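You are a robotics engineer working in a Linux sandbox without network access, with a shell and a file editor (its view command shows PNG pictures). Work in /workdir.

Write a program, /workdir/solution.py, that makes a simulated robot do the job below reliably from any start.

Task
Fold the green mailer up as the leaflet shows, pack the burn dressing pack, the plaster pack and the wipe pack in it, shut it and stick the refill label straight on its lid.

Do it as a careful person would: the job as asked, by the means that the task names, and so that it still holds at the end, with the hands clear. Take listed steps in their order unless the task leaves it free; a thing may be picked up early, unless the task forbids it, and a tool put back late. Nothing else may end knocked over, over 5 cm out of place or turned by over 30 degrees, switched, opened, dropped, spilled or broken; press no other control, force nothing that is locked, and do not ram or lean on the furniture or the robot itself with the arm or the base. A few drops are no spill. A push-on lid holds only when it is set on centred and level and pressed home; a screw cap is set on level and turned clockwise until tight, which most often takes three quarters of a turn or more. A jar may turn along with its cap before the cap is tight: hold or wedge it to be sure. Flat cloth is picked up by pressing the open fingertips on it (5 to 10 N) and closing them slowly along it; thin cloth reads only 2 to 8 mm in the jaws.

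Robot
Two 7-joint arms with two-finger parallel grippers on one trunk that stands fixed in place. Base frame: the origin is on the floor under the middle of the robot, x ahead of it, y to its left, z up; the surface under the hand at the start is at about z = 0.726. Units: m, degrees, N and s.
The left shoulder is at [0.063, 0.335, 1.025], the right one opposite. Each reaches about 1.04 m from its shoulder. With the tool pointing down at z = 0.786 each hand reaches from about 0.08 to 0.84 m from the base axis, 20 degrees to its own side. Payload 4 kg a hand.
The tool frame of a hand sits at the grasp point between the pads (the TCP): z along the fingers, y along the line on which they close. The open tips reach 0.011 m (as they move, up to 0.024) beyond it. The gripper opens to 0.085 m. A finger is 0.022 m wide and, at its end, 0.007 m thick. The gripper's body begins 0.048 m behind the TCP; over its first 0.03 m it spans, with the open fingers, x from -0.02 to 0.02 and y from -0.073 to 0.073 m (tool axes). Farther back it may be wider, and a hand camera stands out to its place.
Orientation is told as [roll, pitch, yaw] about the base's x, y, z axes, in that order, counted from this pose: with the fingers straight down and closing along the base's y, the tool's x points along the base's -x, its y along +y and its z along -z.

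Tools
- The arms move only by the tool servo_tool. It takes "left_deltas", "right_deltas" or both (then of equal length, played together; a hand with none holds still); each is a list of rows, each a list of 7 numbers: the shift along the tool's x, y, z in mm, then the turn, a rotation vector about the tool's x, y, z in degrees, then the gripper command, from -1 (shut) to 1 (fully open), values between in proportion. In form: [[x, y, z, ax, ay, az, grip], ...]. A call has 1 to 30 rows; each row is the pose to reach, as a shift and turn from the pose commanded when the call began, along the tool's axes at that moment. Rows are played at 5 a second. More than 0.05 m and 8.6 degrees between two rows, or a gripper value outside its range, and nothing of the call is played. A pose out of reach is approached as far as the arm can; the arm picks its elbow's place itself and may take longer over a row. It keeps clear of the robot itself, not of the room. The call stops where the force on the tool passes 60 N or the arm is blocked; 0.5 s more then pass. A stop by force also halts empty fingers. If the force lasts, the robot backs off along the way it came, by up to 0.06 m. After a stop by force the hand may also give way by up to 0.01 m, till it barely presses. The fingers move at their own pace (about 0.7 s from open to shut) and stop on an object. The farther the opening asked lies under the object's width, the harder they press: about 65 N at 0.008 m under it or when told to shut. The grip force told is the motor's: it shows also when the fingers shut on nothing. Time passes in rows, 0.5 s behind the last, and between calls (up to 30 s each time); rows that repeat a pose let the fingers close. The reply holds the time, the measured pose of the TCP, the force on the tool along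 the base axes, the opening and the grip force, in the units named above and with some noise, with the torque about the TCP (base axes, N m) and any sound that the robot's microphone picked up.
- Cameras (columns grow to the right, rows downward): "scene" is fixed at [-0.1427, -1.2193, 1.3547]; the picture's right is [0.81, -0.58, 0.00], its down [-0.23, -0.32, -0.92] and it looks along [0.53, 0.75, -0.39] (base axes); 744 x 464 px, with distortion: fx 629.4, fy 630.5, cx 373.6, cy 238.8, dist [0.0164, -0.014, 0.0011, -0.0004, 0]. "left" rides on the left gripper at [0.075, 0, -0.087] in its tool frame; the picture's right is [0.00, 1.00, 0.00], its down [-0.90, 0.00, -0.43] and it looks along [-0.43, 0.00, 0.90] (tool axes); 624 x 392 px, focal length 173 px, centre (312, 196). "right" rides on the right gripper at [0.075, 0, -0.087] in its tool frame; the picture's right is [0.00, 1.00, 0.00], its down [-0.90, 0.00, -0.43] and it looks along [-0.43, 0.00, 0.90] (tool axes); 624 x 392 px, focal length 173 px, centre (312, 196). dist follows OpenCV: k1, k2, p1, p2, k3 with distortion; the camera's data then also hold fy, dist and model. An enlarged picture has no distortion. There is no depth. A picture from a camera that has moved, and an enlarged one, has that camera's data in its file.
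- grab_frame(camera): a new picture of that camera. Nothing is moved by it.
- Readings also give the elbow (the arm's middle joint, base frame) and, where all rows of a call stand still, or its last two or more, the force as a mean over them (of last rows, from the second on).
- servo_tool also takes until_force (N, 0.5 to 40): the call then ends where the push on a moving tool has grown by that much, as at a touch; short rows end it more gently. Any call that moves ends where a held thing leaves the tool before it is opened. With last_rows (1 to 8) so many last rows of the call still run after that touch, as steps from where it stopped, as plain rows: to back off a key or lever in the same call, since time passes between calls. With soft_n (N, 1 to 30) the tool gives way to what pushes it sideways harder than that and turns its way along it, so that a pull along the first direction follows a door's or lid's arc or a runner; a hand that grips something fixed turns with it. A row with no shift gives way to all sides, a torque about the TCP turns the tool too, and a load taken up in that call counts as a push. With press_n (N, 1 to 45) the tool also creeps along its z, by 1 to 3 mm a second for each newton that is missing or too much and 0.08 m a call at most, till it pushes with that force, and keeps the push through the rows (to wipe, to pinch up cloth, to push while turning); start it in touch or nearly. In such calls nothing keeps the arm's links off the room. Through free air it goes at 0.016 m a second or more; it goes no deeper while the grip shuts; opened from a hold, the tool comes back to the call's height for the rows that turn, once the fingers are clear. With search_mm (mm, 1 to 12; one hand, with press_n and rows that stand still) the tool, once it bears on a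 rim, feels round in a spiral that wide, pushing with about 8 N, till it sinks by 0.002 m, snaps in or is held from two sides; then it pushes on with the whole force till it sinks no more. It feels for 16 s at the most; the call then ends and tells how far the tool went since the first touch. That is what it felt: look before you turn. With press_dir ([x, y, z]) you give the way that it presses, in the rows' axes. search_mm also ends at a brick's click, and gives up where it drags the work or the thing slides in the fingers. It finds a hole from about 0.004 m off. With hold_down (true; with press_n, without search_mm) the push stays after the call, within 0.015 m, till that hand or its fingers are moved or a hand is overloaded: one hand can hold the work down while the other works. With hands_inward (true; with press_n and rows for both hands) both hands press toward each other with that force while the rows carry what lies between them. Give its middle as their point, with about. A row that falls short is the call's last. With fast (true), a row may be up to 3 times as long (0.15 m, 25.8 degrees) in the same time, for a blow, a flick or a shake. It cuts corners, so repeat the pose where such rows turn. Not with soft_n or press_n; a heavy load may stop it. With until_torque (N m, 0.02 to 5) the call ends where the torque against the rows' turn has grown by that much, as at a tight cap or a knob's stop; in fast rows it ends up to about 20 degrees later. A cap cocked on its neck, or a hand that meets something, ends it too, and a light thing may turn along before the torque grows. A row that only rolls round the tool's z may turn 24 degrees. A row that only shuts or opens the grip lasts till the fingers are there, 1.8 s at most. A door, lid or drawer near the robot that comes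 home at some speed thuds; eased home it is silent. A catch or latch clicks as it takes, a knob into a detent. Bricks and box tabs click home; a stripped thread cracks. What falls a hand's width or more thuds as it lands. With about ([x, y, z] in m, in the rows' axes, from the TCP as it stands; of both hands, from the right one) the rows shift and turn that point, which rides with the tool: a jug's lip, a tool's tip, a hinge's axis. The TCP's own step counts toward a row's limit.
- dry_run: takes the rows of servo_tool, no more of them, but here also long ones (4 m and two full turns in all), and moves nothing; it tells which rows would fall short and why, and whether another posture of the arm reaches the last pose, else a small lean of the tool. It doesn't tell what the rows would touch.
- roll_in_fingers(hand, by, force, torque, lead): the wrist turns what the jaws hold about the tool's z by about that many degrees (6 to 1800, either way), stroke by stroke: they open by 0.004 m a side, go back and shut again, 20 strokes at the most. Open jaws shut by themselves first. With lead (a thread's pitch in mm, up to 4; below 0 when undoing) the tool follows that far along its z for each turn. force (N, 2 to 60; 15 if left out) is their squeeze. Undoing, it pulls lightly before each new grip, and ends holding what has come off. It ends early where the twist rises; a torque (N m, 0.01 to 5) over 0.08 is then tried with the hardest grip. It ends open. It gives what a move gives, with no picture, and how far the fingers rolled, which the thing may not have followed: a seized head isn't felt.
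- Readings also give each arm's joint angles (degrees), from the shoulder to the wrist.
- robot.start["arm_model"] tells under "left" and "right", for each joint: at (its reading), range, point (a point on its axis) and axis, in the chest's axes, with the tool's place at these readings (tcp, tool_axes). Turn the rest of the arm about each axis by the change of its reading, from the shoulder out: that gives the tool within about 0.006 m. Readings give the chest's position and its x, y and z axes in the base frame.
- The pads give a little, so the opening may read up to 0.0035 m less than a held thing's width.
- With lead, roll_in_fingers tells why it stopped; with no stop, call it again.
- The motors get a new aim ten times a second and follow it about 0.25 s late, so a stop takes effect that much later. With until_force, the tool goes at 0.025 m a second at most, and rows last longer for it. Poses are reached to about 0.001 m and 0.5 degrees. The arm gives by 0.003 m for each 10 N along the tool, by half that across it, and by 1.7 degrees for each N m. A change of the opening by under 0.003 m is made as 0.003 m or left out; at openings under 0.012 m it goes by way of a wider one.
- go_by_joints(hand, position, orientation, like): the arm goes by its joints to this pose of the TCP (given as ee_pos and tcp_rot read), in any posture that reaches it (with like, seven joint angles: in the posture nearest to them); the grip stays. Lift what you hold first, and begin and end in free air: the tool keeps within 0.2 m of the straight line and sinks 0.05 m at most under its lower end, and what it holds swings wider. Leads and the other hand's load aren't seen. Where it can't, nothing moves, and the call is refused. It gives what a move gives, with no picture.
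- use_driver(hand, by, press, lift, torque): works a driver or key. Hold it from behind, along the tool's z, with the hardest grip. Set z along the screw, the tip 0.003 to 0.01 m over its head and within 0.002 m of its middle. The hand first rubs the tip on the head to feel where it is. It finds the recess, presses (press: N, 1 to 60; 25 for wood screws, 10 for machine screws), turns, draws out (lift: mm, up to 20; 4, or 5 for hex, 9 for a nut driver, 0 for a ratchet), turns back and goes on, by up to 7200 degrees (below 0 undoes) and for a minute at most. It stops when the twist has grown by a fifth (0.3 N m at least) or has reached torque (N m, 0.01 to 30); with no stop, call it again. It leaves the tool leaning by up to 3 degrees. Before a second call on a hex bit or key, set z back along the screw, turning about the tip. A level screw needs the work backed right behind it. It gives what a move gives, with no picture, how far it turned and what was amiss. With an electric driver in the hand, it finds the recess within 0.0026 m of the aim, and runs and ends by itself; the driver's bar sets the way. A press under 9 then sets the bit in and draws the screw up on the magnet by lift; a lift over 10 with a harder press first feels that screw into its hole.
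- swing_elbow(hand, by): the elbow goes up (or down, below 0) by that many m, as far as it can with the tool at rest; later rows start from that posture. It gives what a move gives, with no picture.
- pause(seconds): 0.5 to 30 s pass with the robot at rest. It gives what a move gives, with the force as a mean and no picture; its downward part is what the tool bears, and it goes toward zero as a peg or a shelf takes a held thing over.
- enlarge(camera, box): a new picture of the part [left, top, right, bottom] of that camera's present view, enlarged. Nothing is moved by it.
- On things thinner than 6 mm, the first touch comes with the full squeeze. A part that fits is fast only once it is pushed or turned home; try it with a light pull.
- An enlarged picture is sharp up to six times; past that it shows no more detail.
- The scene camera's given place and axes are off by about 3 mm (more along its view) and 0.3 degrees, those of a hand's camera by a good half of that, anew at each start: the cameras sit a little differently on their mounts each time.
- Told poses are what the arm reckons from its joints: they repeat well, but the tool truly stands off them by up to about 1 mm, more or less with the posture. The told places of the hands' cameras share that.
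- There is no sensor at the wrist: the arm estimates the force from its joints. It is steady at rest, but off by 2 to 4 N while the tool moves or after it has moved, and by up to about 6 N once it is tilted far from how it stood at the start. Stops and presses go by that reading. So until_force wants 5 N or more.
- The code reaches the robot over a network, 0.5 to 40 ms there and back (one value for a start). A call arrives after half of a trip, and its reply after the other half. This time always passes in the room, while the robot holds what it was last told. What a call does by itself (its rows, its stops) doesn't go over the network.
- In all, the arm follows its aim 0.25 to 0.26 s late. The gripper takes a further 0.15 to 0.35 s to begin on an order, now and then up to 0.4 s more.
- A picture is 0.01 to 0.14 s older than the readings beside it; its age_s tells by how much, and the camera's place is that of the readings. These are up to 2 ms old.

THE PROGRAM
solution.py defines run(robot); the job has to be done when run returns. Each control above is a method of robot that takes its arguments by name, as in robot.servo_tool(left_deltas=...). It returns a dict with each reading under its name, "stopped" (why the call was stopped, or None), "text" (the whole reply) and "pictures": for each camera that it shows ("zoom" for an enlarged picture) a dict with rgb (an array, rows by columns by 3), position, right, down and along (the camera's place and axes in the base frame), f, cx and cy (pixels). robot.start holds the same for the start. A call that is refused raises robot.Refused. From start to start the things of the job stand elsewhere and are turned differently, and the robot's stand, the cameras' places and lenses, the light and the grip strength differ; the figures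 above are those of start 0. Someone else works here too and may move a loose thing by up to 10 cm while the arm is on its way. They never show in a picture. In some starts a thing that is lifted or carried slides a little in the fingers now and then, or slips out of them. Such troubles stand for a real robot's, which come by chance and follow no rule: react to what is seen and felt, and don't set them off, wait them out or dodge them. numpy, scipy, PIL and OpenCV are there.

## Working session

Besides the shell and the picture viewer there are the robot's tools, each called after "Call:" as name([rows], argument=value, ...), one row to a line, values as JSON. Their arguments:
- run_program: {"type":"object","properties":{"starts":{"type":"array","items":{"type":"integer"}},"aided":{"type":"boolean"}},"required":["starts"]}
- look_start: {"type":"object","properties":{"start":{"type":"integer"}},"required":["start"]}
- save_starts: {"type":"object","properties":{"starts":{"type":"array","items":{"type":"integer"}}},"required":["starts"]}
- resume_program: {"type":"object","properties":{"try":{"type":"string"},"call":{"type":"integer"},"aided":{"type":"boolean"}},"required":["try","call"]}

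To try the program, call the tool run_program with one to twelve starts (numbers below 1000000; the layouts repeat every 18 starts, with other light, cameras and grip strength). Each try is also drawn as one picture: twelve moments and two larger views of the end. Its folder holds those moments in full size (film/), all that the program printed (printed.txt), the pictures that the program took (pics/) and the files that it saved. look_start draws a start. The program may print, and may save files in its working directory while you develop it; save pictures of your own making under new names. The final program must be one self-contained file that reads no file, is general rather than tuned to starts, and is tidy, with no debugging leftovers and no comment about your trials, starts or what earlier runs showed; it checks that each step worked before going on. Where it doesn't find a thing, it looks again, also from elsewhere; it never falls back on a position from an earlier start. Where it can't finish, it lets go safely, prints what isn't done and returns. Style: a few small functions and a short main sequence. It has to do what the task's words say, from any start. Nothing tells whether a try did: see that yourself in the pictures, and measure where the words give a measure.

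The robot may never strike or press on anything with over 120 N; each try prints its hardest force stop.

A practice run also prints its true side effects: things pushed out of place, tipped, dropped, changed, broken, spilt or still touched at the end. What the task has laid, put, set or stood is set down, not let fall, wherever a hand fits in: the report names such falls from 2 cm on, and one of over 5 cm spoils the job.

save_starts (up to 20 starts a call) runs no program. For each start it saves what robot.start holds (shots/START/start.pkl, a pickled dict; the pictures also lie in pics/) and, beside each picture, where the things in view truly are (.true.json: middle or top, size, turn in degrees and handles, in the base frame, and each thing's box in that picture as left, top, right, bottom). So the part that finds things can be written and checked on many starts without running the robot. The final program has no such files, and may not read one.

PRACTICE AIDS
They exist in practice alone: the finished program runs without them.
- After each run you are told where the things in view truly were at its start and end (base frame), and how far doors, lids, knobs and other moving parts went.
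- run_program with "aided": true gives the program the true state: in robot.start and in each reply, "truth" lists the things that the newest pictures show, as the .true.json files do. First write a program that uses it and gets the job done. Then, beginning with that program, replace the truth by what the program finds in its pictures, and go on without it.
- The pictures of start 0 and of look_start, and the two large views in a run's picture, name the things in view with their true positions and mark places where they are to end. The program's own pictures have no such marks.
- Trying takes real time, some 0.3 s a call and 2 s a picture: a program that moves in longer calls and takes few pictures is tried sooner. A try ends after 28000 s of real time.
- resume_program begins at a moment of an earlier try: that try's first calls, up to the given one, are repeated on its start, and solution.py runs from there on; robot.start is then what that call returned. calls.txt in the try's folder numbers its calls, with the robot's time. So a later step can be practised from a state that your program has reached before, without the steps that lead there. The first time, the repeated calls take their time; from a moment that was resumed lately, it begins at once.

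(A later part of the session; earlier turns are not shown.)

```bash
cd /workdir && cat src/d_slide.py src/e_fold.py
```

```text
# ---------------------------------------------------------------- the table

class Bench:
    """The table top as seen from above: its front edge and the room that is left on it."""

    def __init__(self, views, box):
        blank = np.zeros(GRID.shape[:2], "u1")
        for outline in mailer_outlines(box):
            cv2.fillPoly(blank, [np.stack(cells(outline)[::-1], 1).astype("i4")], 1)
        blank = ndimage.binary_dilation(blank, iterations=3)
        red, blue, light = np.moveaxis([view.sample(cv2.GaussianBlur(view.colours, (0, 0), 1),
                                                    level(GRID, box["z"])) for view in views], 3, 0)
        foreign = np.where((light < -1.1) | (red > 0.2), 1, np.clip((blue - red) / 0.16, 0, 1))
        foreign[:, blank] = np.nan
        rise = np.nansum(sum(np.roll(foreign, k, 1) - np.roll(foreign, -k, 1) for k in (1, 3)), 0)
        line = level(np.outer(np.arange(-480, 480, CELL), (0, 1)), 0)
        self.edge = max((dict(x=x, y=0, z=0, yaw=yaw) for x in range(340, 500, 2)
                         for yaw in np.arange(-14, 14, 0.4)),
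                        key=lambda edge: rise[cells(to_world(edge, line))].sum())
        taken = (np.fmin.reduce(foreign) > 0.45) & (self.depth(GRID) > 10)
        taken = ndimage.binary_opening(ndimage.binary_fill_holes(taken), np.ones((5, 5)))
        self.room = ndimage.distance_transform_edt(~taken) * CELL
        bare = GRID[(np.fmin.reduce(foreign) < 0.3) & (abs(self.depth(GRID) - 60) < 40)][:, 1]
        self.left_end = np.percentile(bare, 99)

    def depth(self, points):
        return (points[..., :2] - (self.edge["x"], 0)) @ heading(self.edge["yaw"])

    def clearance(self, frame, points):
        return self.room[cells(to_world(frame, points))].min()

    def best_place(self, places, footprint, best_y=0):
        """Of the places with room enough for a footprint, the handiest."""
        return max(places, key=lambda place: min(self.clearance({**place, "z": 0}, footprint), 40)
                   - 0.05 * abs(place["y"] - best_y))

    def place_at_edge(self):
        spots = to_world(self.edge, [(130 - OVERHANG, v, 0) for v in range(-300, 300, 4)])
        return self.best_place([dict(x=x, y=y, yaw=self.edge["yaw"]) for x, y, _ in spots],
                               np.vstack([RIM, RIM + (40, 0, 0)]))

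    def place_for_side(self, side):
        places = [dict(x=np.clip(63 + np.sqrt(660 ** 2 - (335 + abs(y)) ** 2), 520, 600), y=y, yaw=0)
                  for y in range(-240, 200, 4)]
        return self.best_place([{**place, "x": place["x"] + max(
            80 - self.depth(vec(place["x"], place["y"])), 0)} for place in places],
            patch((-70, 70), (-70, 320) if side == LEFT else (-225, 225), 40))

    def place_for_lid(self):
        return self.best_place([dict(x=630, y=y, yaw=0) for y in range(-200, 200, 4)],
                               patch((-70, 70), (-150, 130), 20), -44)

    def way(self, box, goal):
        """Frames that take the flat blank to a goal, round whatever else is on the table."""
        def middle(frame):
            return vec(frame["x"], frame["y"]) + 58 * heading(frame["yaw"])

        shift, turn = middle(goal) - middle(box), wrap(goal["yaw"] - box["yaw"])
        count = int(max(abs(turn) / 4, np.linalg.norm(shift) / 10)) + 2
        detours = patch((-120, 120), (-120, 120), 31)[..., :2]
        costs, stages = [], []
        for part in [0] * 5 + [*np.linspace(0, 1, count)] + [1] * 3:
            yaw = box["yaw"] + part * turn
            spots = middle(box) + part * shift + detours - 58 * heading(yaw)
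            rim, notches = (spots[..., None, :] + points[:, :2] @ rot("z", yaw)[:2, :2].T
                            for points in (RIM, NOTCHES))
            cost = (np.maximum(25 - self.room[cells(rim)].min(-1), 0) ** 2
                    + np.maximum(110 - self.depth(spots + 58 * heading(yaw)), 0) ** 2
                    + np.maximum(15 - self.depth(notches).min(-1), 0)
                    + 0.2 * np.linalg.norm(detours, axis=-1))
            costs.append(cost + ndimage.minimum_filter(costs[-1], 3) if costs
                         else 1e9 * abs(detours).sum(-1))
            stages.append((spots, yaw))
        way, index = [], (15, 15)
        for cost, (spots, yaw) in zip(costs[::-1], stages[::-1]):
            steps = abs(detours - detours[index]).max(-1) < (9 if way else 1)
            index = np.unravel_index(np.where(steps, cost, np.inf).argmin(), cost.shape)
            way.insert(0, dict(x=spots[index][0], y=spots[index][1], yaw=yaw))
        return way


OVERHANG = 36
RIM = level(np.vstack([np.linspace(corner, following, 6) for *_, outline in PANELS.values()
                       for corner, following in zip(outline, outline[1:] + outline[:1])]), 0)
NOTCHES = vec(*itertools.product((-61.5, 61.5), (-151.5, 151.5)))


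def survey(rig):
    """Finds the flat blank and maps the table."""
    for x in (520, 600, 440):
        stand_back(rig, 0, x)
        views = [snapshot(rig, side) for side in HANDS]
        box, score = search(views, "green", mailer_outlines, rig.table_z)
        if score > 0.6:
            box = fit(views, "green", mailer_outlines, box, z=4)
            bench = Bench(views, box)
            rig.table_z, rig.width[LEFT] = box["z"], bench.left_end
            return bench, {**box, "fixed": set()}
    raise Trouble("the flat mailer is not to be seen")


def in_notch(frame, side, notch, slack, height):
    """The pose, in the base frame, of a fingertip in a corner between an ear and a side wall."""
    corner = to_world(frame, (*side * notch, height))
    reach = corner[:2] - (63, 335 * side)
    axes = rot("z", azimuth(reach)) @ lean(-90 * side, 0, max(np.linalg.norm(reach) - 640, 0) / 5.5)
    ways = rot("z", frame["yaw"]).T * vec(*np.sign(side * notch), 1)[:, None]
    return Pose(corner + (tip_extent(axes, ways) + (slack, slack, 0)) @ ways, axes)


def slide_blank(rig, bench, box):
    """Two fingertips in opposite notches slide the blank till its front wall overhangs the edge."""
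    def stretch(notch):
        askew = [abs(wrap(azimuth(notch) + frame["yaw"] - 90)) for frame in way]
        count = np.argmax(vec(*askew, 180) > 72)
        return count, -max(askew[:count + 1])

    def fingers(*stops):
        return {side: [in_notch({**box, **frame}, side, notch, *rest) for frame, *rest in stops]
                for side in HANDS}

    goal = bench.place_at_edge()
    for _ in range(8):
        box["yaw"] = wrap(box["yaw"])
        if "felt" in box and apart(box, goal) < 8 and abs(box["yaw"] - goal["yaw"]) < 3:
            return
        way = bench.way(box, goal)
        notch = max(NOTCHES, key=stretch)
        way = way[:stretch(notch)[0]]
        slide = [(frame, 1.2, -1) for frame in way + way[-1:] * 2]
        leave = [(way[-1], 6, 1), (way[-1], 6, 30), (way[-1], 6, 200)]
        paths = fingers((box, 12, 200), (box, 12, 0), *slide, *leave)
        for side in sorted(HANDS, key=lambda side: -side * paths[side][0].tip[1]):
            rig.approach(side, paths[side], box["y"])
        rig.follow(fingers((box, 12, 120)))
        look(rig, box)
        if apart(box, way[0]) > 8:
            continue
        rig.follow(fingers((box, 12, 12)))
        rig.table_z = box["z"] = np.mean([rig.feel(side, 25) for side in HANDS])
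        rig.follow(fingers((box, 12, -1), (box, 1.2, -1)), step=5)
        rig.follow(fingers(*slide), step=9)
        rig.follow(fingers(*leave))
        box.update(way[-1], felt=True)
        look(rig, box)
    raise Trouble("the blank does not come to the table's edge")


# ---------------------------------------------------------------- folding the mailer

HOLD = Pose((-62, 45, 42), lean(-90, 30))


def aloft(axes, gap=0):
    """A pose beside the mailer and higher than its open lid."""
    return Pose((-20, 230, 310), axes, gap)


def square(box, *creases, angle=90):
    """Notes that these creases now keep their angle."""
    box.update(dict.fromkeys(creases, angle), fixed=box["fixed"].union(creases))


def hold_front(rig, box, side):
    """Pinches the front wall and stands it upright, which holds the whole mailer."""
    way = [aloft(lean(-90, 20, 15), 60), HOLD.opened(60).backed(80)]
    rig.prepare(box, side, way + [HOLD])
    rig.move(box, {side: way})
    rig.pinch(box, {side: HOLD}, 60, 40, aside=(-60 * heading(box["front"])[0], 0, 0))


def leave_front(rig, box, side):
    rig.release([side], 50, 60)
    rig.move(box, {side: [aloft(lean(-90, 20, 15))]})


def press_down(rig, box, side, way, force):
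    """Takes a hand along a way and leaves it pressing down at the end."""
    rig.prepare(box, side, way)
    rig.move(box, {side: way})
    rig.move(box, {side: way[-1:] * 6}, press_n=force, hold_down=True,
             press_dir=(-way[-1].mirrored(side).axes[2]).tolist())
    check(rig.aim[side].tip[2] - box["z"] > way[-1].tip[2] - 10, "the pressing finger slid off")


def fold_front(rig, bench, box):
    """One hand presses on the base; the other comes up under the overhanging front wall."""
    slide_blank(rig, bench, box)
    lifter = RIGHT if box["y"] > 0 else LEFT
    ramp, pressing = lean(0, 0, 35), lean(-90, 30)

    def under_edge(angle, depth):
        edge = vec(-62, 30, 0) + rot("y", angle) @ (-68, 0, 0)
        return Pose(edge + ramp @ (-11, 0, depth), ramp)

    def on_face(angle, near):
        return pushing("front", (-119, 30), lean(0, 0, near), front=angle)

    press = Pose((50, 50, CARD + 1 + tip_extent(pressing, vec(0, 0, 1))), pressing)
    down = [aloft(lean(-90, 20, 15)), press.moved(0, 0, 40), press.moved(0, 0, 9), press]
    come = [aloft(lean(0, 0, 10)), Pose((-100, 60, 130), lean(0, 0, 15)),
            Pose((-155, 30, 40), ramp), Pose((-155, 30, -25), ramp)]
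    fold = ([under_edge(-4, 18)] + [under_edge(a, 18 - a / 8) for a in range(0, 56, 5)]
            + [on_face(a, np.interp(a, (60, 110), (35, 15))) for a in range(62, 147, 7)])
    leave = [on_face(a, 15) for a in range(140, 60, -10)] + [Pose((-115, 30, 55), lean(0, 0, 15))]
    rig.prepare(box, lifter, come + fold + leave + come[1::-1])
    press_down(rig, box, -lifter, down, 35)
    rig.move(box, {lifter: come})
    rig.move(box, {lifter: fold}, step=8)
    rig.wait(10)
    rig.move(box, {lifter: leave}, step=12)
    rig.move(box, {lifter: come[1::-1], -lifter: [press.moved(0, 0, 90), down[0]]})
    look(rig, box, front=78)
    check(box["front"] > 60, "the front wall does not stand")
    square(box, "front", angle=min(box["front"] - 2, 84))


def fold_back(rig, bench, box):
    """The left hand tips the blank up; the right takes a back ear and creases the wall by it."""
    def offered(pose, back):
        pose = pose.turned(rot("x", np.interp(back, (0, 55), (15, 0))), (0, -200, 0))
        turn = rot("z", box["yaw"] + np.interp(back, (0, 90), (26, 0)))
        return pose.turned(turn).moved(np.interp(back, (0, 90), (5, 35)), 0, 0)

    def on_ear(back, ear=0):
        return offered(pinching("left_back_ear", (104, 126), rot("y", 90) @ lean(-90, 65),
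                                back=back, left_back_ear=ear), back)

    fold = [on_ear(a, np.interp(a, (120, 150), (0, -35)))
            for a in np.linspace(box.setdefault("back", 0), 150, 16)]
    come = [fold[0].opened(45).backed(60).moved(*shift) for shift in ((-80, 0, 200), (0, 0, 40))]
    ease = [on_ear(*angles) for angles in ((140, -20), (130, 0), (120, 10), (105, 5), (92, 0))]
    leave = [ease[-1].backed(90), aloft(lean(-90, 30, 10))]
    hold_front(rig, box, LEFT)
    rig.prepare(box, RIGHT, come + fold + ease + leave)
    rig.move(box, {RIGHT: come})
    rig.move(box, {LEFT: [offered(HOLD.mirrored(), 0).mirrored()]}, turn=3)
    rig.pinch(box, {RIGHT: fold[0]}, 45, 45)
    leave_front(rig, box, LEFT)
    rig.move(box, {RIGHT: fold}, turn=5)
    rig.wait(10)
    rig.move(box, {RIGHT: ease}, turn=5)
    rig.release([RIGHT], 40, 55)
    rig.move(box, {RIGHT: leave})
    box.update(x=box["x"] + 35, yaw=0)
    look(rig, box, back=85)
    check(box["back"] > 65, "the back wall does not stand")


def carry(rig, box, side, place):
    """Slides the mailer, held by its front wall, to another place."""
    box.update(place)
    rig.move(box, {side: [HOLD]}, step=12, turn=3)


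def fold_ears(rig, bench, box, side):
    """Sweeps both ears of a side far inward with a fingertip, so that they spring back square."""
    def front(angle):
        return pushing("left_front_ear", (-98, 140), lean(-90, 10 - angle / 16),
                       front=90, left_front_ear=angle)

    def back(angle):
        axes = lean(np.interp(angle, (30, 140), (0, 80)), np.interp(angle, (55, 165), (45, 5)),
                    np.interp(angle, (0, 50, 165), (-10, 5, 24)))
        return pushing("left_back_ear", (82, 140), axes, left_back_ear=angle,
                       back=np.interp(angle, (0, 30, 90, 165), (88, 92, 86, 80)))

    sweep = [*range(0, 166, 15), *[165] * 12, 150, 120, 90, 70]
    come = [aloft(lean(-90, 10, 10)), front(0).moved(-25, 0, 70)]
    fold = ([front(0).moved(-25, 0, 0)] + [front(a) for a in sweep] + [front(70).moved(0, 10, 70)]
            + [back(0).moved(*shift) for shift in ((0, 70, 50), (35, 45, 10), (35, 0, 0))]
            + [back(a) for a in sweep] + [back(70).moved(-20, 60, 60)])
    leave = [aloft(lean(0, 25, 15))]
    hold_front(rig, box, -side)
    carry(rig, box, -side, bench.place_for_side(side))
    rig.prepare(box, side, come + fold + leave)
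    rig.move(box, {side: come})
    rig.move(box, {side: fold}, step=13)
    rig.move(box, {side: leave})
    leave_front(rig, box, -side)
    ears = {f"{HANDS[side]}_{wall}_ear": 90 for wall in ("front", "back")}
    look(rig, box, **ears)
    check(all(box[ear] > 25 for ear in ears), "an ear still stands out")
    square(box, *ears)


def across(out, near=15):
    """Tool axes with the jaws across a side wall, leaning clear of the lid."""
    return rot("x", -out) @ lean(0, 0, near)


def raise_side(rig, bench, box, side):
    """One hand tips the mailer up; the other takes the end of the side wall and creases it."""
    pivot, tilt = (200, 12) if side == RIGHT else (100, 18)

    def tipped(pose, outer):
        return pose.turned(rot("x", tilt * max(1 - outer / 35, 0)), (0, -pivot, 0))

    def on_wall(outer, bend=0):
        return tipped(pinching("left_inner", (-12, 222), across(90), left_outer=outer,
                               left_top=bend / 2, left_inner=bend / 2), outer)

    crease, rig.clicks = HANDS[side] + "_outer", 0
    angles = np.maximum((0, 9, 18, 27, 35, 45, 55, 65, 75, 85, 92, 95), box.setdefault(crease, 0))
    fold = [on_wall(a, min(a / 7, 5, 95 - a)) for a in angles]
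    come = [aloft(across(45)), fold[0].opened(45).backed(45).moved(0, 0, 40)]
    hold = [tipped(HOLD.mirrored(), a).mirrored() for a in angles]
    ease = [on_wall(a) for a in (85, 75, 65, 58)]
    leave = [aloft(across(25))]
    hold_front(rig, box, -side)
    rig.prepare(box, side, come + fold + ease + leave)
    rig.move(box, {side: come})
    rig.move(box, {-side: hold[:1]}, turn=4)
    rig.pinch(box, {side: fold[0]}, 45, 35)
    rig.move(box, {side: fold, -side: hold}, turn=5)
    rig.wait(4)
    rig.move(box, {side: ease}, turn=5)
    rig.release([side], 40, 40)
    rig.move(box, {side: leave})
    leave_front(rig, box, -side)
    look(rig, box, **{crease: 48})
    check(box[crease] > 30, "the side wall does not stand")


def stand_back_wall(rig, box, side):
    """Pushes the back wall upright by the tuck flap, so that the side wall can pass its ear."""
    axes = lean(-90, 50)
    behind = 95 + 200 * heading(box["back"])[0]
    come = [aloft(lean(-90, 40, 10)), Pose((behind, 140, 250), axes), Pose((behind, 60, 195), axes)]
    push = [Pose((u, 60, 203), axes) for u in (45, 50, 55, 60, 65, 75)]
    leave = [Pose((75, 140, 250), axes), come[0]]
    rig.prepare(box, side, come + push + leave)
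    rig.move(box, {side: come})
    rig.move(box, {side: push}, step=10)
    rig.move(box, {side: leave})


def roll_side(rig, bench, box, side):
    """Open jaws roll the inner wall over the ears and squeeze it in; the palm presses it home."""
    def jaw(v, h, out, gap, near=15):
        middle = vec(1.7 * near - 37.5, v, h) + across(out)[:, 1] * gap / 2
        return Pose(middle, across(out, near), gap)

    hand = HANDS[side]
    end = vec(-12, 98, 0) + vec(0, *heading(box[hand + "_outer"])) * 144
    come = [aloft(across(45), 30), Pose(end + (0, 35, 30), across(45), 30),
            Pose(np.maximum(end + (0, 35, -40), (-12, 0, 30)), across(50), 30)]
    roll = [jaw(*row) for row in (
        (150, 36, 66, 64), (125, 37, 66, 64), (101, 37, 62, 64), (101, 37, 62, 54),
        (101, 37, 62, 44), *[(101, 37, 62, 32)] * 8, (100, 36, 45, 40), (100, 35, 35, 44),
        (100, 32, 25, 44), (100, 28, 18, 42), (100, 22, 10, 40), (100, 17, 0, 36))]
    squeeze = [jaw(100, 18, 0, 28, 23)] * 2 + [jaw(99.5, 21, 0, 8.5, 23)] * 8
    seat = [jaw(99.5, h, 0, 8.5, 23) for h in (-5, -5, -5, -5, 21)]
    leave = [seat[-1].opened(26).moved(0, 0, h) for h in (0, 0, 0, 0, 80)] + [aloft(across(0))]
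    box.setdefault(hand + "_inner", 0)
    hold_front(rig, box, -side)
    if side == RIGHT:
        stand_back_wall(rig, box, side)
    rig.prepare(box, side, come + roll + squeeze + seat + leave)
    rig.move(box, {side: come})
    rig.move(box, {side: roll}, step=7, turn=4)
    for _ in range(3):
        rig.move(box, {side: squeeze}, step=7, turn=4)
        rig.move(box, {side: seat}, step=3)
        if rig.clicks:
            break
    rig.move(box, {side: leave}, step=20)
    leave_front(rig, box, -side)
    check(rig.clicks, "the side wall's tabs did not click home")
    square(box, "front", hand + "_outer", hand + "_top", hand + "_inner")
    look(rig, box, back=89)


def centre_box(rig, bench, box):
    """Between the open fingers of both hands the box slides to where they can work on it."""
    def beside(v, h):
        return Pose((-8, v, h), lean(90, 22, 18), 56)

    place = bench.place_for_lid()
    come = [aloft(lean(90, 22, 18)), beside(165, 130), beside(135, 80), beside(130, 35)]
    for _ in range(3):
        if apart(box, place) < 25 and abs(box["yaw"]) < 6:
            return
        for side in sorted(HANDS, key=lambda side: -side * (box["y"] - place["y"])):
            rig.approach(side, [pose.placed(frame, side) for frame, way in (
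                (box, come), ({**box, **place}, come[::-1])) for pose in way], box["y"])
        rig.move(box, dict.fromkeys(HANDS, come))
        rig.move(box, dict.fromkeys(HANDS, [beside(106, 35)]), step=6)
        box.update(place)
        rig.move(box, dict.fromkeys(HANDS, [beside(106, 35)] * 2), step=12, turn=3)
        rig.move(box, dict.fromkeys(HANDS, come[::-1]))
        look(rig, box)
    raise Trouble("the box does not come along")
```

```bash
cd /workdir && cat dev/hook.py dev/lg.sh dev/sum.sh dev/res.py; W=220 dev/lg.sh 70_27 'shut the lid' 'xxxx' | sed 's/ dressing.*//' | head -70
```

```text
# ======== DEV HOOK
import inspect, pickle, time, traceback, builtins
_log = open("log.txt", "w")
def log(*a): _log.write(" ".join(str(x) for x in a) + "\n"); _log.flush()
def _short(n):
    n = n.replace("green mailer ", "")
    return {"front wall": "F", "back wall": "B", "lid": "lid", "tuck flap": "tuck"}.get(n, "".join(w[0] for w in n.split()))
def _i(a): return str(np.round(a).astype(int).tolist()).replace(" ", "")
class Spy:
    def __init__(s, robot):
        s.r, s.start, s.Refused, s.n, s.T, s.scene, s.pics = robot, robot.start, robot.Refused, 0, {}, None, []
        s.take(robot.start)
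    def take(s, r):
        s.live = {t["name"]: t for t in r.get("truth", [])}; s.T.update(s.live)
        if "scene" in r.get("pictures", {}): s.scene = r["pictures"]["scene"]
    def frame(s, name="green mailer"):
        t = s.T[name]; return dict(x=t["centre"][0] * 1000, y=t["centre"][1] * 1000, z=t["foot_top_z"][0] * 1000, yaw=wrap(t["yaw"] + 90))
    def __getattr__(s, name):
        def f(**kw):
            st = [x for x in inspect.stack(0)[1:] if x.function not in ("call", "play", "follow", "move", "wait", "<dictcomp>", "<listcomp>")]
            who = "/".join(f"{x.function}" for x in st[1::-1]) + f":{st[0].lineno}"
            s.n += 1
            try: r = getattr(s.r, name)(**kw)
            except s.Refused as e: log(s.n, who, "REFUSED", e); raise
            s.take(r)
            if name in ("grab_frame", "enlarge"):
                if kw["camera"] != "scene":
                    p = dict(list(r["pictures"].values())[0]); p["rgb"] = cv2.imencode(".png", p["rgb"])[1]
                    pickle.dump(dict(n=s.n, who=[x.function for x in st[:5]], name=name, cam=kw["camera"], pic=p, T=dict(s.T), live=list(s.live)), open("pics.pkl", "ab"))
                return r
            o = f"{s.n} {who} t{r['time']:.0f}"
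            if "z0" not in s.__dict__ and "green mailer" in s.T: s.z0 = s.frame()["z"]
            B = dict(s.frame(), z=s.z0) if "green mailer" in s.T else dict(x=0, y=0, z=0, yaw=0)
            for h in ("left", "right"):
                if h + "_deltas" in kw or kw.get("hand") == h:
                    R = rot("xyz", r[h + "_tcp_rot"]) @ DOWN; g = r[h + "_finger_gap"] * 1000
                    o += f" {h[0].upper()}{_i(to_frame(B, vec(*r[h + '_ee_pos']) * 1000 + R[:, 2] * overreach(g)))}F{_i(r[h + '_force'])}g{g:.1f}/{r[h + '_grasp_force']:.0f}"
                    if name == "go_by_joints" or "out of reach" in r["text"]: o += " q" + _i(r[h + "_joint angles"])
            if "green mailer" in s.live: o += f" box{_i([B['x'], B['y'], B['yaw'], s.T['green mailer']['tilt']])}"
            now = {n: round(t["now"]) for n, t in s.T.items() if "now" in t}; old = s.__dict__.get("now", {}); s.now = now
            o += " " + " ".join(f"{_short(n)}={v}" for n, v in sorted(now.items()) if v != old.get(n, 0))
            for n, t in s.live.items():
                if n.endswith(("pack", "label", "feeder", "tray")):
                    k = _i([*vec(*t["centre"]) * 1000, t["yaw"], t["tilt"]])
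                    if s.__dict__.setdefault("seen", {}).setdefault(n, k) != k: o += f" {n.split()[-2 + (not n.endswith('pack'))]}{k}"; s.seen[n] = k
            extra = [l for l in r["text"].split("\n") if not l.startswith(("stops so far", "time", "left_", "right_", "chest", "left joints", "right joints"))]
            log(o, *([">>", " ".join(extra)[:200]] if extra and name == "servo_tool" or r["stopped"] else []))
            return r
        return f
    def refresh(s):
        for c in ("left", "right", "scene"): s.n += 1; s.take(s.r.grab_frame(camera=c))
    def snap(s, P, k=3.0):
        if s.scene is None: s.refresh()
        c = s.scene; d = vec(*P) / 1000 - c["position"]; z = d @ c["along"]; u, v = c["cx"] + c["f"] * (d @ c["right"]) / z, c["cy"] + c["f"] * (d @ c["down"]) / z
        Hh, W = c["rgb"].shape[:2]; w, h = W / k / 2, Hh / k / 2; u = min(max(u, w), W - w); v = min(max(v, h), Hh - h)
        s.n += 1; s.take(s.r.enlarge(camera="scene", box=[int(round(x)) for x in (u - w, v - h, u + w, v + h)]))
_look = look
TN = dict(front="front wall", back="back wall", lid="lid", tuck="tuck flap", **{f"{h}_{a}": f"{h} {b}" for h in ("left", "right") for a, b in (("front_ear", "front ear"), ("back_ear", "back ear"), ("outer", "outer wall"), ("top", "wall top"), ("inner", "inner wall"), ("wing", "lid wing"))})
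def truebox(): return dict(spy.frame(), z=spy.frame()["z"] - .5, **{k: spy.T.get("green mailer " + n, {}).get("now", 0) for k, n in TN.items()})
def look(rig, box, **creases):
    t0 = time.process_time(); _look(rig, box, **creases)
    if not spy.T: return log("  LOOK", _i([box["x"], box["y"], box["yaw"]]), " ".join(f"{k}={box[k]:.0f}" for k in creases))
    t = truebox()
    log("  LOOK err", np.round([wrap(box[k] - t[k]) for k in ("x", "y", "z", "yaw")], 1).tolist(), " ".join(f"{k}={box[k]:.0f}/{t[k]:.0f}" for k in creases), f"{time.process_time() - t0:.0f}s")
def _wrap(name, step):
    def f(rig, bench, box, *a):
        log("==", name, "after call", spy.n); pickle.dump((name, spy.n, bench.__dict__, dict(box), rig.table_z), open("state.pkl", "ab")); return step(rig, bench, box, *a)
    return f
STEPS = [(n, _wrap(n, f), *a) for n, f, *a in STEPS]
def print(*a): log("!!", *a); builtins.print(*[str(x)[:110] for x in a])
_run = globals().get("run")
def run(robot):
    global spy
    spy = Spy(robot)
    try: (globals().get("test") or _run)(spy)
    except Exception: log(traceback.format_exc()); builtins.print("EXC", traceback.format_exc().splitlines()[-1])
def SNAP(rig, f, k=5): spy.snap(origin(f) + (0, 0, 15), k)
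_ml = measure_label
def measure_label(rig, side, expected, *a):
    f = _ml(rig, side, expected, *a); log("  LABEL", np.round(to_frame(expected, origin(f)), 1), round(f["yaw"] - expected["yaw"], 1)); return f
#!/bin/bash
# lg.sh RUN[_startN] 'from' 'to' : part of a log without routine lines
r=${1%%_*}; s=${1#*_}; [ "$s" = "$1" ] && s='*' || s=start$s
d=$(ls -d /workdir/runs/$(printf %03d $r)_$s | head -1)
sed -n "/${2:-==}/,/${3:-ZZZ}/p" $d/log.txt | grep -v 'hold_front\|leave_front\|approach.*\] $\|overview' | sed 's/^\([0-9]*\) [a-z_]*\//\1 /; s/g0.0\/[0-9]*//g' | cut -c1-${W:-170}
#!/bin/bash
# sum.sh RUN : troubles and end state per start
for d in /workdir/runs/$(printf %03d $1)_*; do echo "${d##*_} grip $(grep -m1 -o 'g0.0/[0-9]*' $d/log.txt | cut -d/ -f2) $(grep -c . $d/calls.txt) calls $(grep LABEL $d/log.txt | tail -1 | tr -s ' ') $(grep -c crack $d/log.txt | sed 's/^0$//; s/^[1-9].*/CRACK/')"; grep -B3 '^!!\|Error' $d/log.txt | awk '/^[0-9]+ /{n=$1} /^!!|Error/{print "    ",n,substr($0,14,110)}'; done
"""res.py RUN 'step name part' -> writes dev/x1.py that resumes at that step; prints the call number"""
import sys,pickle,glob
d=sorted(glob.glob(f'/workdir/runs/{int(sys.argv[1]):03d}_*'))[int(sys.argv[3]) if len(sys.argv)>3 else 0]; f=open(d+'/state.pkl','rb')
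while 1:
    s=pickle.load(f)
    if sys.argv[2] in s[0]: break
pickle.dump(s,open('/workdir/dev/state.pkl','wb'))
import base64,zlib
open('/workdir/dev/x1.py','w').write(f'''
import base64, zlib
_S = pickle.loads(zlib.decompress(base64.b64decode({base64.b64encode(zlib.compress(pickle.dumps(s)))!r})))
def survey(rig):
    spy.n = _S[1]; bench = Bench.__new__(Bench); bench.__dict__.update(_S[2]); rig.table_z = _S[4]; rig.width[LEFT] = bench.left_end
    return bench, dict(_S[3])
STEPS = STEPS[[x[0] for x in STEPS].index(_S[0]):]
''')
print(d.split('/')[-1],s[0],'call',s[1])
== shut the lid after call 355
358 press_down:770 t755 L[-27,103,73]F[-2,1,-1] box[631,-51,1,0] 
359 press_down:771 t757 L[-26,102,69]F[-7,2,28] box[632,-52,1,0] llw=86
360 shut_lid:1157 t760 R[-25,18,214]F[-1,2,0]g47.7/0 box[632,-52,1,0] 
361 shut_lid:1158 t766 R[-35,18,109]F[-4,-1,6]g49.6/0 box[641,-51,4,0] llw=88 lid=62 rlw=88 tuck=96
362 shut_lid:1158 t769 R[-48,19,90]F[-4,-2,3]g49.6/2 box[642,-51,5,0] llw=89 lid=73 rlw=89 tuck=80
363 shut_lid:1159 t773 R[-58,21,60]F[0,1,8]g70.7/3 box[643,-51,5,0] F=91 lid=87 tuck=48 plaster[642,-55,764,5,0]
364 shut_lid:1160 t777 L[-11,229,291]F[-2,2,0] R[-59,20,100]F[-1,1,-2]g70.1/0 box[642,-48,7,0] lid=68 tuck=56
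365 shut_lid:1161 t781 R[-58,10,90]F[2,1,-1] box[642,-58,3,0] liw=94 lid=80 tuck=44
366 shut_lid:1162 t784 R[-42,-219,310]F[0,2,-1] box[642,-59,3,0] llw=88
  LOOK err [-2.7, -3.1, 0.1, -0.7] lid=66/80 tuck=42/44 2s
!! Trying to shut the lid: the lid is not shut.
  LOOK err [-3.5, -2.6, 0.1, -0.0]  2s
== shut the lid after call 378
381 press_down:770 t802 L[-29,99,72]F[-2,0,0] box[642,-59,3,0]  plaster[641,-62,764,3,0]
382 press_down:771 t804 L[-28,98,71]F[-7,2,28] box[644,-61,3,0] llw=90
383 shut_lid:1157 t807 R[-71,15,151]F[3,1,0]g47.7/0 box[644,-61,3,0] 
384 shut_lid:1158 t813 R[-37,14,95]F[-2,-1,2]g48.0/2 box[650,-60,4,0] llw=89 lid=79 tuck=72
385 shut_lid:1158 t815 R[-44,15,90]F[3,0,2]g48.0/0 box[650,-60,4,0] tuck=61
386 shut_lid:1159 t818 R[-57,15,60]F[-2,0,7]g70.7/3 box[650,-60,4,0] lid=87 tuck=48
387 shut_lid:1160 t823 L[-28,228,291]F[-1,0,-1] R[-58,15,101]F[-1,3,0]g70.4/0 box[651,-60,4,0] lid=68 tuck=54 plaster[649,-63,764,4,0] wipe[650,-62,780,4,0]
388 shut_lid:1161 t828 R[-56,5,90]F[1,0,0] box[650,-66,3,0] lid=80 tuck=44
389 shut_lid:1162 t831 R[-32,-223,308]F[1,1,-1] box[650,-67,3,0] 
  LOOK err [-2.8, -2.7, 0.1, 0.4] lid=68/80 tuck=41/44 2s
!! Trying to shut the lid: the lid is not shut.
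  LOOK err [-3.2, -2.0, 0.1, 0.9]  2s
== shut the lid after call 401
404 centre_box:977 t852 L[-14,128,35]F[-3,1,0]g56.3/0 R[-9,-132,35]F[1,1,1]g56.3/0 box[650,-67,3,0] 
405 centre_box:978 t853 L[-11,109,36]F[-2,5,2]g56.8/1 R[-11,-110,35]F[-1,-3,-1]g56.3/0 box[651,-69,4,0] 
406 centre_box:980 t855 L[-11,109,35]F[-2,5,0]g56.3/0 R[-10,-109,35]F[0,-3,0]g56.3/0 box[634,-44,0,0] 
407 centre_box:981 t857 L[-24,230,310]F[-2,0,0] R[-23,-230,310]F[0,3,0] box[634,-44,0,0] 
  LOOK err [-4.7, 1.5, 0.1, -0.2]  2s
414 press_down:770 t870 L[-30,103,72]F[-2,1,-1] box[634,-44,0,0] 
415 press_down:771 t872 L[-28,102,68]F[-8,2,27] box[635,-45,0,0] 
416 shut_lid:1157 t875 R[-70,18,154]F[0,2,1]g48.3/0 box[635,-45,0,0]  plaster[633,-47,764,1,0]
417 shut_lid:1158 t881 R[-39,18,94]F[0,-1,2]g48.3/0 box[642,-45,2,0] lid=80 tuck=65
418 shut_lid:1158 t882 R[-44,19,90]F[1,1,2]g48.3/0 box[642,-45,2,0] lid=79 tuck=60
419 shut_lid:1159 t886 R[-58,20,60]F[-1,0,8]g70.4/3 box[642,-45,2,0] lid=87 tuck=49
420 shut_lid:1160 t891 L[-23,229,291]F[-2,-1,0] R[-58,18,101]F[3,2,-1]g70.4/0 box[642,-44,2,0] lid=68 tuck=55
421 shut_lid:1161 t895 R[-55,4,90]F[0,1,-2] box[640,-46,1,0] lid=80 tuck=44
422 shut_lid:1162 t898 R[-35,-226,310]F[3,1,-2] box[640,-46,1,0] 
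  LOOK err [-2.7, -2.6, 0.1, -0.3] lid=69/80 tuck=40/44 2s
!! Trying to shut the lid: the lid is not shut.
  LOOK err [-2.7, -2.5, 0.1, 0.4]  2s
== shut the lid after call 434
437 press_down:770 t916 L[-29,99,72]F[-2,0,-1] box[640,-46,1,0] 
438 press_down:771 t918 L[-28,98,70]F[-8,2,28] box[642,-47,1,0] llw=90
439 shut_lid:1157 t920 R[-72,14,146]F[0,1,2]g47.7/0 box[642,-48,1,0] 
440 shut_lid:1158 t927 R[-36,13,96]F[-3,-2,3]g48.0/2 box[648,-47,2,0] llw=89 lid=82 tuck=61
441 shut_lid:1158 t929 R[-43,14,90]F[0,2,2]g47.7/0 box[648,-47,2,0] lid=80 tuck=58
442 shut_lid:1159 t933 R[-56,14,60]F[-1,-1,8]g71.2/3 box[648,-47,2,0] lid=87 tuck=48 wipe[646,-48,780,3,0]
443 shut_lid:1160 t938 L[-25,225,290]F[-2,0,-1] R[-56,14,101]F[2,1,-2]g70.7/0 box[648,-46,3,0] lid=70 tuck=53
444 shut_lid:1161 t942 R[-57,0,90]F[0,0,-1] box[649,-47,3,0] lid=80 tuck=44
445 shut_lid:1162 t945 R[-38,-230,310]F[1,2,0] box[649,-47,3,0] 
  LOOK err [-3.0, -3.4, 0.1, 0.1] lid=69/80 tuck=41/44 2s
!! Trying to shut the lid: the lid is not shut.
  LOOK err [-3.4, -3.1, 0.1, -0.0]  2s
== shut the lid after call 457
460 press_down:770 t963 L[-28,99,72]F[-2,0,0] box[649,-47,3,0] 
461 press_down:771 t965 L[-27,98,70]F[-8,4,27] box[650,-49,3,0] llw=90
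462 shut_lid:1157 t967 R[-73,14,144]F[-1,1,1]g48.0/0 box[650,-49,3,0] 
463 shut_lid:1158 t974 R[-36,14,96]F[-4,-1,2]g48.0/2 box[656,-49,4,0] llw=89 lid=82 tuck=62
464 shut_lid:1158 t976 R[-43,16,90]F[0,1,0]g48.0/0 box[656,-49,4,0] lid=81 tuck=57
465 shut_lid:1159 t979 R[-56,16,60]F[-3,-1,7]g70.4/3 box[656,-49,4,0] lid=87 tuck=49
466 shut_lid:1160 t984 L[-27,228,291]F[-2,0,-1] R[-57,15,101]F[2,3,-2]g70.1/0 box[656,-49,4,0] lid=69 tuck=53 plaster[654,-50,764,5,0] wipe[654,-49,780,5,0]
467 shut_lid:1161 t988 R[-52,0,90]F[-2,2,-2] box[653,-49,3,0] lid=80 tuck=44
468 shut_lid:1162 t991 R[-27,-230,311]F[-1,3,-1] box[653,-49,3,0] 
  LOOK err [-2.0, -3.3, 0.1, 0.2] lid=70/80 tuck=40/44 2s
!! Trying to shut the lid: the lid is not shut.
!! Stopped, as a step keeps failing. Not done: shut the lid, lay the label on the lid, press the label on
```

```bash
cd /workdir && for s in 34 26 24 33 28 29 31 35; do echo "--- $s"; W=200 dev/lg.sh 70_$s 'fold the tuck' 'xxxx' | sed 's/ dressing.*//; s/ plaster.*//; s/ wipe.*//' | awk '/== shut/{c++} c<2' | awk '/== lay/{exit} {print}' | sed -n '/LOOK.*tuck=/,$p' | head -12; done
```

```text
--- 34
  LOOK err [-1.6, 1.7, 0.1, 0.3] tuck=54/55 2s
== shut the lid after call 347
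350 press_down:770 t759 L[-27,104,71]F[0,0,-2] box[632,-46,1,0] B=90
351 press_down:771 t761 L[-27,102,68]F[-9,5,28] box[632,-46,1,0] llw=88
352 shut_lid:1157 t764 R[-28,16,209]F[-1,1,0]g48.5/0 box[632,-46,1,0] 
353 shut_lid:1158 t771 R[-26,17,102]F[-5,1,4]g46.3/1 box[632,-46,1,0] lbe=91 lfe=91 llw=89 lid=64 rlw=89 tuck=114
354 shut_lid:1158 t773 R[-34,16,90]F[-1,1,3]g46.3/0 box[632,-46,1,0] lid=70 tuck=103
355 shut_lid:1159 t777 R[-49,17,59]F[-2,0,6]g70.8/2 box[632,-46,1,0] lid=89 tuck=91
356 shut_lid:1160 t782 L[-21,228,293]F[-3,2,-1] R[-48,17,101]F[-1,1,-1]g70.3/0 box[632,-46,1,0] lfe=90
357 shut_lid:1161 t786 R[-46,2,90]F[-1,1,1] box[632,-46,1,0] lid=92 tuck=88
358 shut_lid:1162 t789 R[-20,-229,310]F[0,2,-2] box[632,-46,1,0] lbe=90
  LOOK err [-0.1, 1.7, 0.1, 0.2] lid=89/92 tuck=95/88 2s
--- 26
  LOOK err [-0.3, -0.3, 0.8, -0.8] tuck=55/55 2s
== shut the lid after call 392
395 press_down:770 t878 L[-24,102,72]F[1,-2,2] box[631,-44,1,0] B=90
396 press_down:771 t880 L[-23,101,70]F[-7,3,28] box[631,-44,1,0] llw=87
397 shut_lid:1157 t882 R[-24,15,213]F[1,1,-1]g47.9/0 box[631,-44,1,0] lid=27
398 shut_lid:1158 t889 R[-26,16,106]F[-5,1,5]g52.9/0 box[631,-44,1,0] llw=89 lid=58 rlw=88 tuck=114
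399 shut_lid:1158 t890 R[-34,16,93]F[-2,2,1]g54.0/4 box[631,-44,1,0] lid=64 rlw=89 tuck=106
400 shut_lid:1159 t894 R[-48,16,58]F[0,4,2]g74.2/1 box[631,-44,1,0] lbe=91 lfe=91 lid=85 tuck=94
401 shut_lid:1160 t899 L[-17,228,294]F[0,-1,0] R[-47,15,101]F[1,2,0]g70.6/0 box[631,-44,1,0] lfe=90
402 shut_lid:1161 t903 R[-45,0,91]F[0,2,-2] box[631,-44,1,0] lid=92 riw=93 tuck=88
403 shut_lid:1162 t906 R[-23,-230,310]F[1,2,-1] box[631,-44,1,0] lbe=90
  LOOK err [1.4, 0.3, 0.8, -0.4] lid=104/92 tuck=90/88 2s
--- 24
  LOOK err [-0.2, 2.5, 0.6, -0.0] tuck=56/55 2s
== shut the lid after call 459
462 press_down:770 t1110 L[-25,104,72]F[0,1,0] box[612,-45,0,0] 
463 press_down:771 t1112 L[-24,104,68]F[-7,5,28] box[612,-45,0,0] llw=89 lid=44
464 shut_lid:1157 t1115 R[-47,17,182]F[-1,3,0]g48.0/0 box[612,-45,0,0] 
465 shut_lid:1158 t1122 R[-25,18,100]F[-2,0,8]g49.6/6 box[612,-45,0,0] lid=58 tuck=114
466 shut_lid:1158 t1123 R[-29,18,95]F[1,3,6]g49.9/6 box[612,-45,0,0] lid=62 rlw=89 tuck=110
467 shut_lid:1159 t1127 R[-44,17,65]F[-2,0,12]g71.6/4 box[612,-45,0,0] lbe=91 lfe=91 lid=83 tuck=96
468 shut_lid:1160 t1132 L[-20,229,295]F[-1,-1,1] R[-47,17,101]F[0,1,0]g70.1/0 box[612,-45,0,0] lfe=90 lid=84
469 shut_lid:1161 t1136 R[-45,2,91]F[0,2,-1] box[612,-45,0,0] F=89 lid=91 tuck=88
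470 shut_lid:1162 t1139 R[-20,-228,310]F[0,2,1] box[612,-45,0,0] lbe=90
  LOOK err [0.9, 1.7, 0.6, 0.2] lid=110/91 tuck=91/88 2s
--- 33
  LOOK err [1.3, 0.9, 0.8, -0.2] tuck=53/54 2s
== shut the lid after call 348
351 press_down:770 t770 L[-24,102,72]F[0,0,4] box[628,-39,1,0] B=90
352 press_down:771 t771 L[-23,102,69]F[-5,4,28] box[629,-40,1,0] llw=88
353 shut_lid:1157 t774 R[-25,17,212]F[0,-2,0]g48.9/0 box[629,-40,1,0] 
354 shut_lid:1158 t781 R[-25,17,104]F[-3,-1,2]g48.4/1 box[631,-40,1,0] llw=89 lid=61 rlw=88 tuck=111
355 shut_lid:1158 t783 R[-32,17,93]F[1,-1,3]g49.1/3 box[631,-40,1,0] lid=66 rlw=89 tuck=105
356 shut_lid:1159 t787 R[-48,16,58]F[-1,-2,4]g70.8/1 box[631,-40,1,0] llw=88 lwt=82 lid=90 tuck=90
357 shut_lid:1160 t792 L[-15,226,295]F[0,0,-1] R[-45,13,102]F[0,-2,-2]g70.8/0 box[629,-35,2,0] 
358 shut_lid:1161 t796 R[-45,-2,90]F[-1,-1,-1] box[629,-35,2,0] lid=92 tuck=88
359 shut_lid:1162 t799 R[-25,-232,310]F[2,-2,0] box[629,-35,2,0] 
  LOOK err [1.5, 1.9, 0.8, -0.7] lid=88/92 tuck=92/88 2s
--- 28
  LOOK err [-0.7, -0.5, 0.0, -0.3] tuck=56/54 2s
== shut the lid after call 343
346 press_down:770 t762 L[-26,102,71]F[0,-1,2] box[629,-47,2,0] B=90
347 press_down:771 t763 L[-26,101,69]F[-5,2,27] box[632,-49,1,0] 
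348 shut_lid:1157 t766 R[-24,16,216]F[0,1,2]g48.8/0 box[632,-49,1,0] 
349 shut_lid:1158 t772 R[-42,17,110]F[-2,-3,6]g50.4/2 box[650,-44,9,0] llw=89 lid=63 rlw=88 tuck=86
350 shut_lid:1158 t775 R[-53,19,91]F[0,-1,2]g48.8/1 box[650,-44,9,0] lid=74 rlw=89 tuck=67
351 shut_lid:1159 t778 R[-67,21,60]F[1,-1,9]g70.8/3 box[650,-44,9,0] F=91 lid=87 tuck=47
352 shut_lid:1160 t783 L[0,227,290]F[2,1,1] R[-64,21,101]F[0,0,1]g70.1/1 box[648,-41,12,0] llw=88 lid=67 tuck=54
353 shut_lid:1161 t788 R[-57,12,90]F[2,1,2] box[641,-53,8,0] llw=89 lid=80 tuck=43
354 shut_lid:1162 t791 R[-65,-211,310]F[1,0,3] box[638,-59,11,0] llw=88 rlw=88
  LOOK err [1.3, -3.3, 0.0, -0.3] lid=62/80 tuck=40/43 2s
--- 29
  LOOK err [-1.8, 0.4, -0.4, -0.3] tuck=59/54 2s
== shut the lid after call 350
353 press_down:770 t750 L[-27,102,71]F[-1,0,1] box[629,-42,1,0] B=90
354 press_down:771 t751 L[-26,102,68]F[-7,3,28] box[630,-44,1,0] llw=86
355 shut_lid:1157 t754 R[-25,18,212]F[1,0,-1]g48.3/0 box[630,-44,1,0] llw=87 lid=26
356 shut_lid:1158 t761 R[-33,17,106]F[-3,-4,8]g53.2/2 box[636,-43,2,0] llw=89 lid=63 rlw=88 tuck=100
357 shut_lid:1158 t764 R[-37,18,104]F[1,-3,18]g52.9/8 box[636,-43,2,0] F=88 lid=62 tuck=97
358 shut_lid:1159 t768 R[-54,18,60]F[0,-1,6]g71.6/3 box[636,-43,2,0] F=91 lwt=83 lid=86 tuck=52
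359 shut_lid:1160 t769 L[-30,108,67]F[1,-2,4] R[-56,15,99]F[2,0,-1]g68.9/0 box[637,-39,4,0] llw=88 lid=70 rlw=89 tuck=55
360 shut_lid:1160 t773 L[-17,230,309]F[-1,0,1] R[-55,17,100]F[1,0,-1]g68.9/0 box[637,-40,4,0] lid=68 tuck=57
361 shut_lid:1161 t777 R[-58,6,90]F[1,0,-1] box[640,-47,1,0] llw=89 lid=80 tuck=46
362 shut_lid:1162 t780 R[-38,-220,309]F[2,0,-2] box[640,-50,2,0] llw=88 lid=64
--- 31
  LOOK err [0.2, 2.2, 0.2, 0.1] tuck=55/54 2s
== shut the lid after call 345
347 approach:361 t732 L[-21,232,310]F[1,2,0] q[-32,40,-73,76,38,73,-34] box[631,-1,-1,0] riw=91
348 press_down:770 t736 L[-26,103,71]F[2,2,0] box[631,-1,-1,0] B=90
349 press_down:771 t738 L[-24,103,67]F[-4,4,28] box[632,-1,-1,0] llw=85
350 shut_lid:1157 t741 R[-21,17,216]F[1,2,2]g48.1/0 box[632,-1,-1,0] 
351 shut_lid:1158 t747 R[-67,23,108]F[-1,1,0]g48.1/0 box[679,-5,1,0] llw=81 lid=24 rlw=82 tuck=86
352 shut_lid:1158 t750 R[-82,22,90]F[0,1,0]g48.1/0 box[681,-5,0,0] tuck=65
353 shut_lid:1159 t754 R[-96,22,56]F[0,2,1]g69.9/1 box[681,-5,0,0] 
354 shut_lid:1160 t758 L[-66,234,280]F[1,0,0] R[-96,22,101]F[1,1,0]g69.9/0 box[681,-5,0,0] 
355 shut_lid:1161 t762 R[-95,7,91]F[1,1,-2] box[681,-5,0,0] rlw=81
356 shut_lid:1162 t765 R[-73,-224,310]F[3,2,1] box[681,-5,0,0] 
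--- 35
  LOOK err [2.0, -0.8, 0.2, 0.2] tuck=51/54 2s
== shut the lid after call 390
393 press_down:770 t863 L[-24,101,71]F[0,1,0] box[631,-41,1,0] B=90
394 press_down:771 t865 L[-23,100,69]F[-6,7,27] box[632,-42,1,0] llw=85 lid=25
395 shut_lid:1157 t868 R[-19,15,219]F[0,1,2]g48.8/0 box[632,-42,1,0] 
396 shut_lid:1158 t874 R[-21,15,110]F[-2,0,4]g48.8/0 box[633,-42,1,0] liw=86 llw=71 lwt=94 lid=22 rlw=79 tuck=148
397 shut_lid:1158 t876 R[-33,15,91]F[0,0,1]g48.4/0 box[633,-42,1,0] llw=68 lid=18 tuck=125
398 shut_lid:1159 t880 R[-48,15,56]F[-1,1,3]g69.6/0 box[633,-42,1,0] tuck=128
399 shut_lid:1160 t885 L[-54,227,293]F[-1,2,0] R[-73,13,101]F[0,0,2]g69.6/0 box[659,-42,-1,0] llw=51 lwt=93 lid=17 tuck=77
400 shut_lid:1161 t889 R[-76,-1,91]F[-2,1,0] box[664,-42,0,0] lid=18 riw=90 rlw=50 tuck=82
401 shut_lid:1162 t892 R[-46,-230,310]F[0,1,2] box[664,-42,0,0] lid=19 tuck=79
  LOOK err [3.2, 1.1, 0.2, 0.2] lid=18/19 tuck=74/79 4s
```

```bash
cd /workdir && ls runs/070_start27 runs/070_start27/film | head -40; W=200 dev/lg.sh 70_18 'fold the tuck' 'xxxx' | sed 's/ dressing.*//; s/ plaster.*//; s/ wipe.*//' | head -20
```

```text
runs/070_start27:
calls.txt
film
film.png
log.txt
pics
pics.pkl
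printed.txt
solution.py
state.pkl

runs/070_start27/film:
00_0s.png
01_34s.png
02_81s.png
03_116s.png
04_178s.png
05_227s.png
06_320s.png
07_401s.png
08_565s.png
09_702s.png
10_918s.png
11_991s.png
== fold the tuck flap after call 327
330 press_down:770 t705 L[-29,102,72]F[-1,1,1] box[625,-43,-1,0] B=91
331 press_down:771 t707 L[-28,112,37]F[-1,2,1] box[627,-52,0,0] 
!! Trying to fold the tuck flap: the pressing finger slid off.
332 release:382 t708 L[-28,112,37]F[-1,2,2] box[627,-52,0,0] 
333 release:383 t710 L[-28,138,92]F[0,0,0] box[627,-52,0,0] 
334 let_go:397 t712 L[-29,138,309]F[0,1,1] box[627,-52,0,0] 
  LOOK err [-1.4, 0.1, 0.8, 1.0]  2s
== fold the tuck flap after call 342
345 press_down:770 t735 L[-28,102,72]F[1,1,1] box[627,-52,0,0] 
346 press_down:771 t736 L[-29,111,37]F[-1,1,2] box[628,-61,0,0] 
!! Trying to fold the tuck flap: the pressing finger slid off.
347 release:382 t738 L[-29,111,37]F[-1,1,3] box[628,-61,0,0] 
348 release:383 t739 L[-29,136,91]F[-1,0,1] box[628,-61,0,0] 
349 let_go:397 t742 L[-29,137,310]F[0,-1,0] box[628,-61,0,0] 
  LOOK err [-1.1, 0.4, 0.8, 1.0]  2s
== fold the tuck flap after call 357
360 press_down:770 t764 L[-28,101,72]F[-1,1,1] box[628,-61,0,0] 
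361 press_down:771 t765 L[-28,113,39]F[-2,0,1] box[630,-71,1,0] 
!! Trying to fold the tuck flap: the pressing finger slid off.
```

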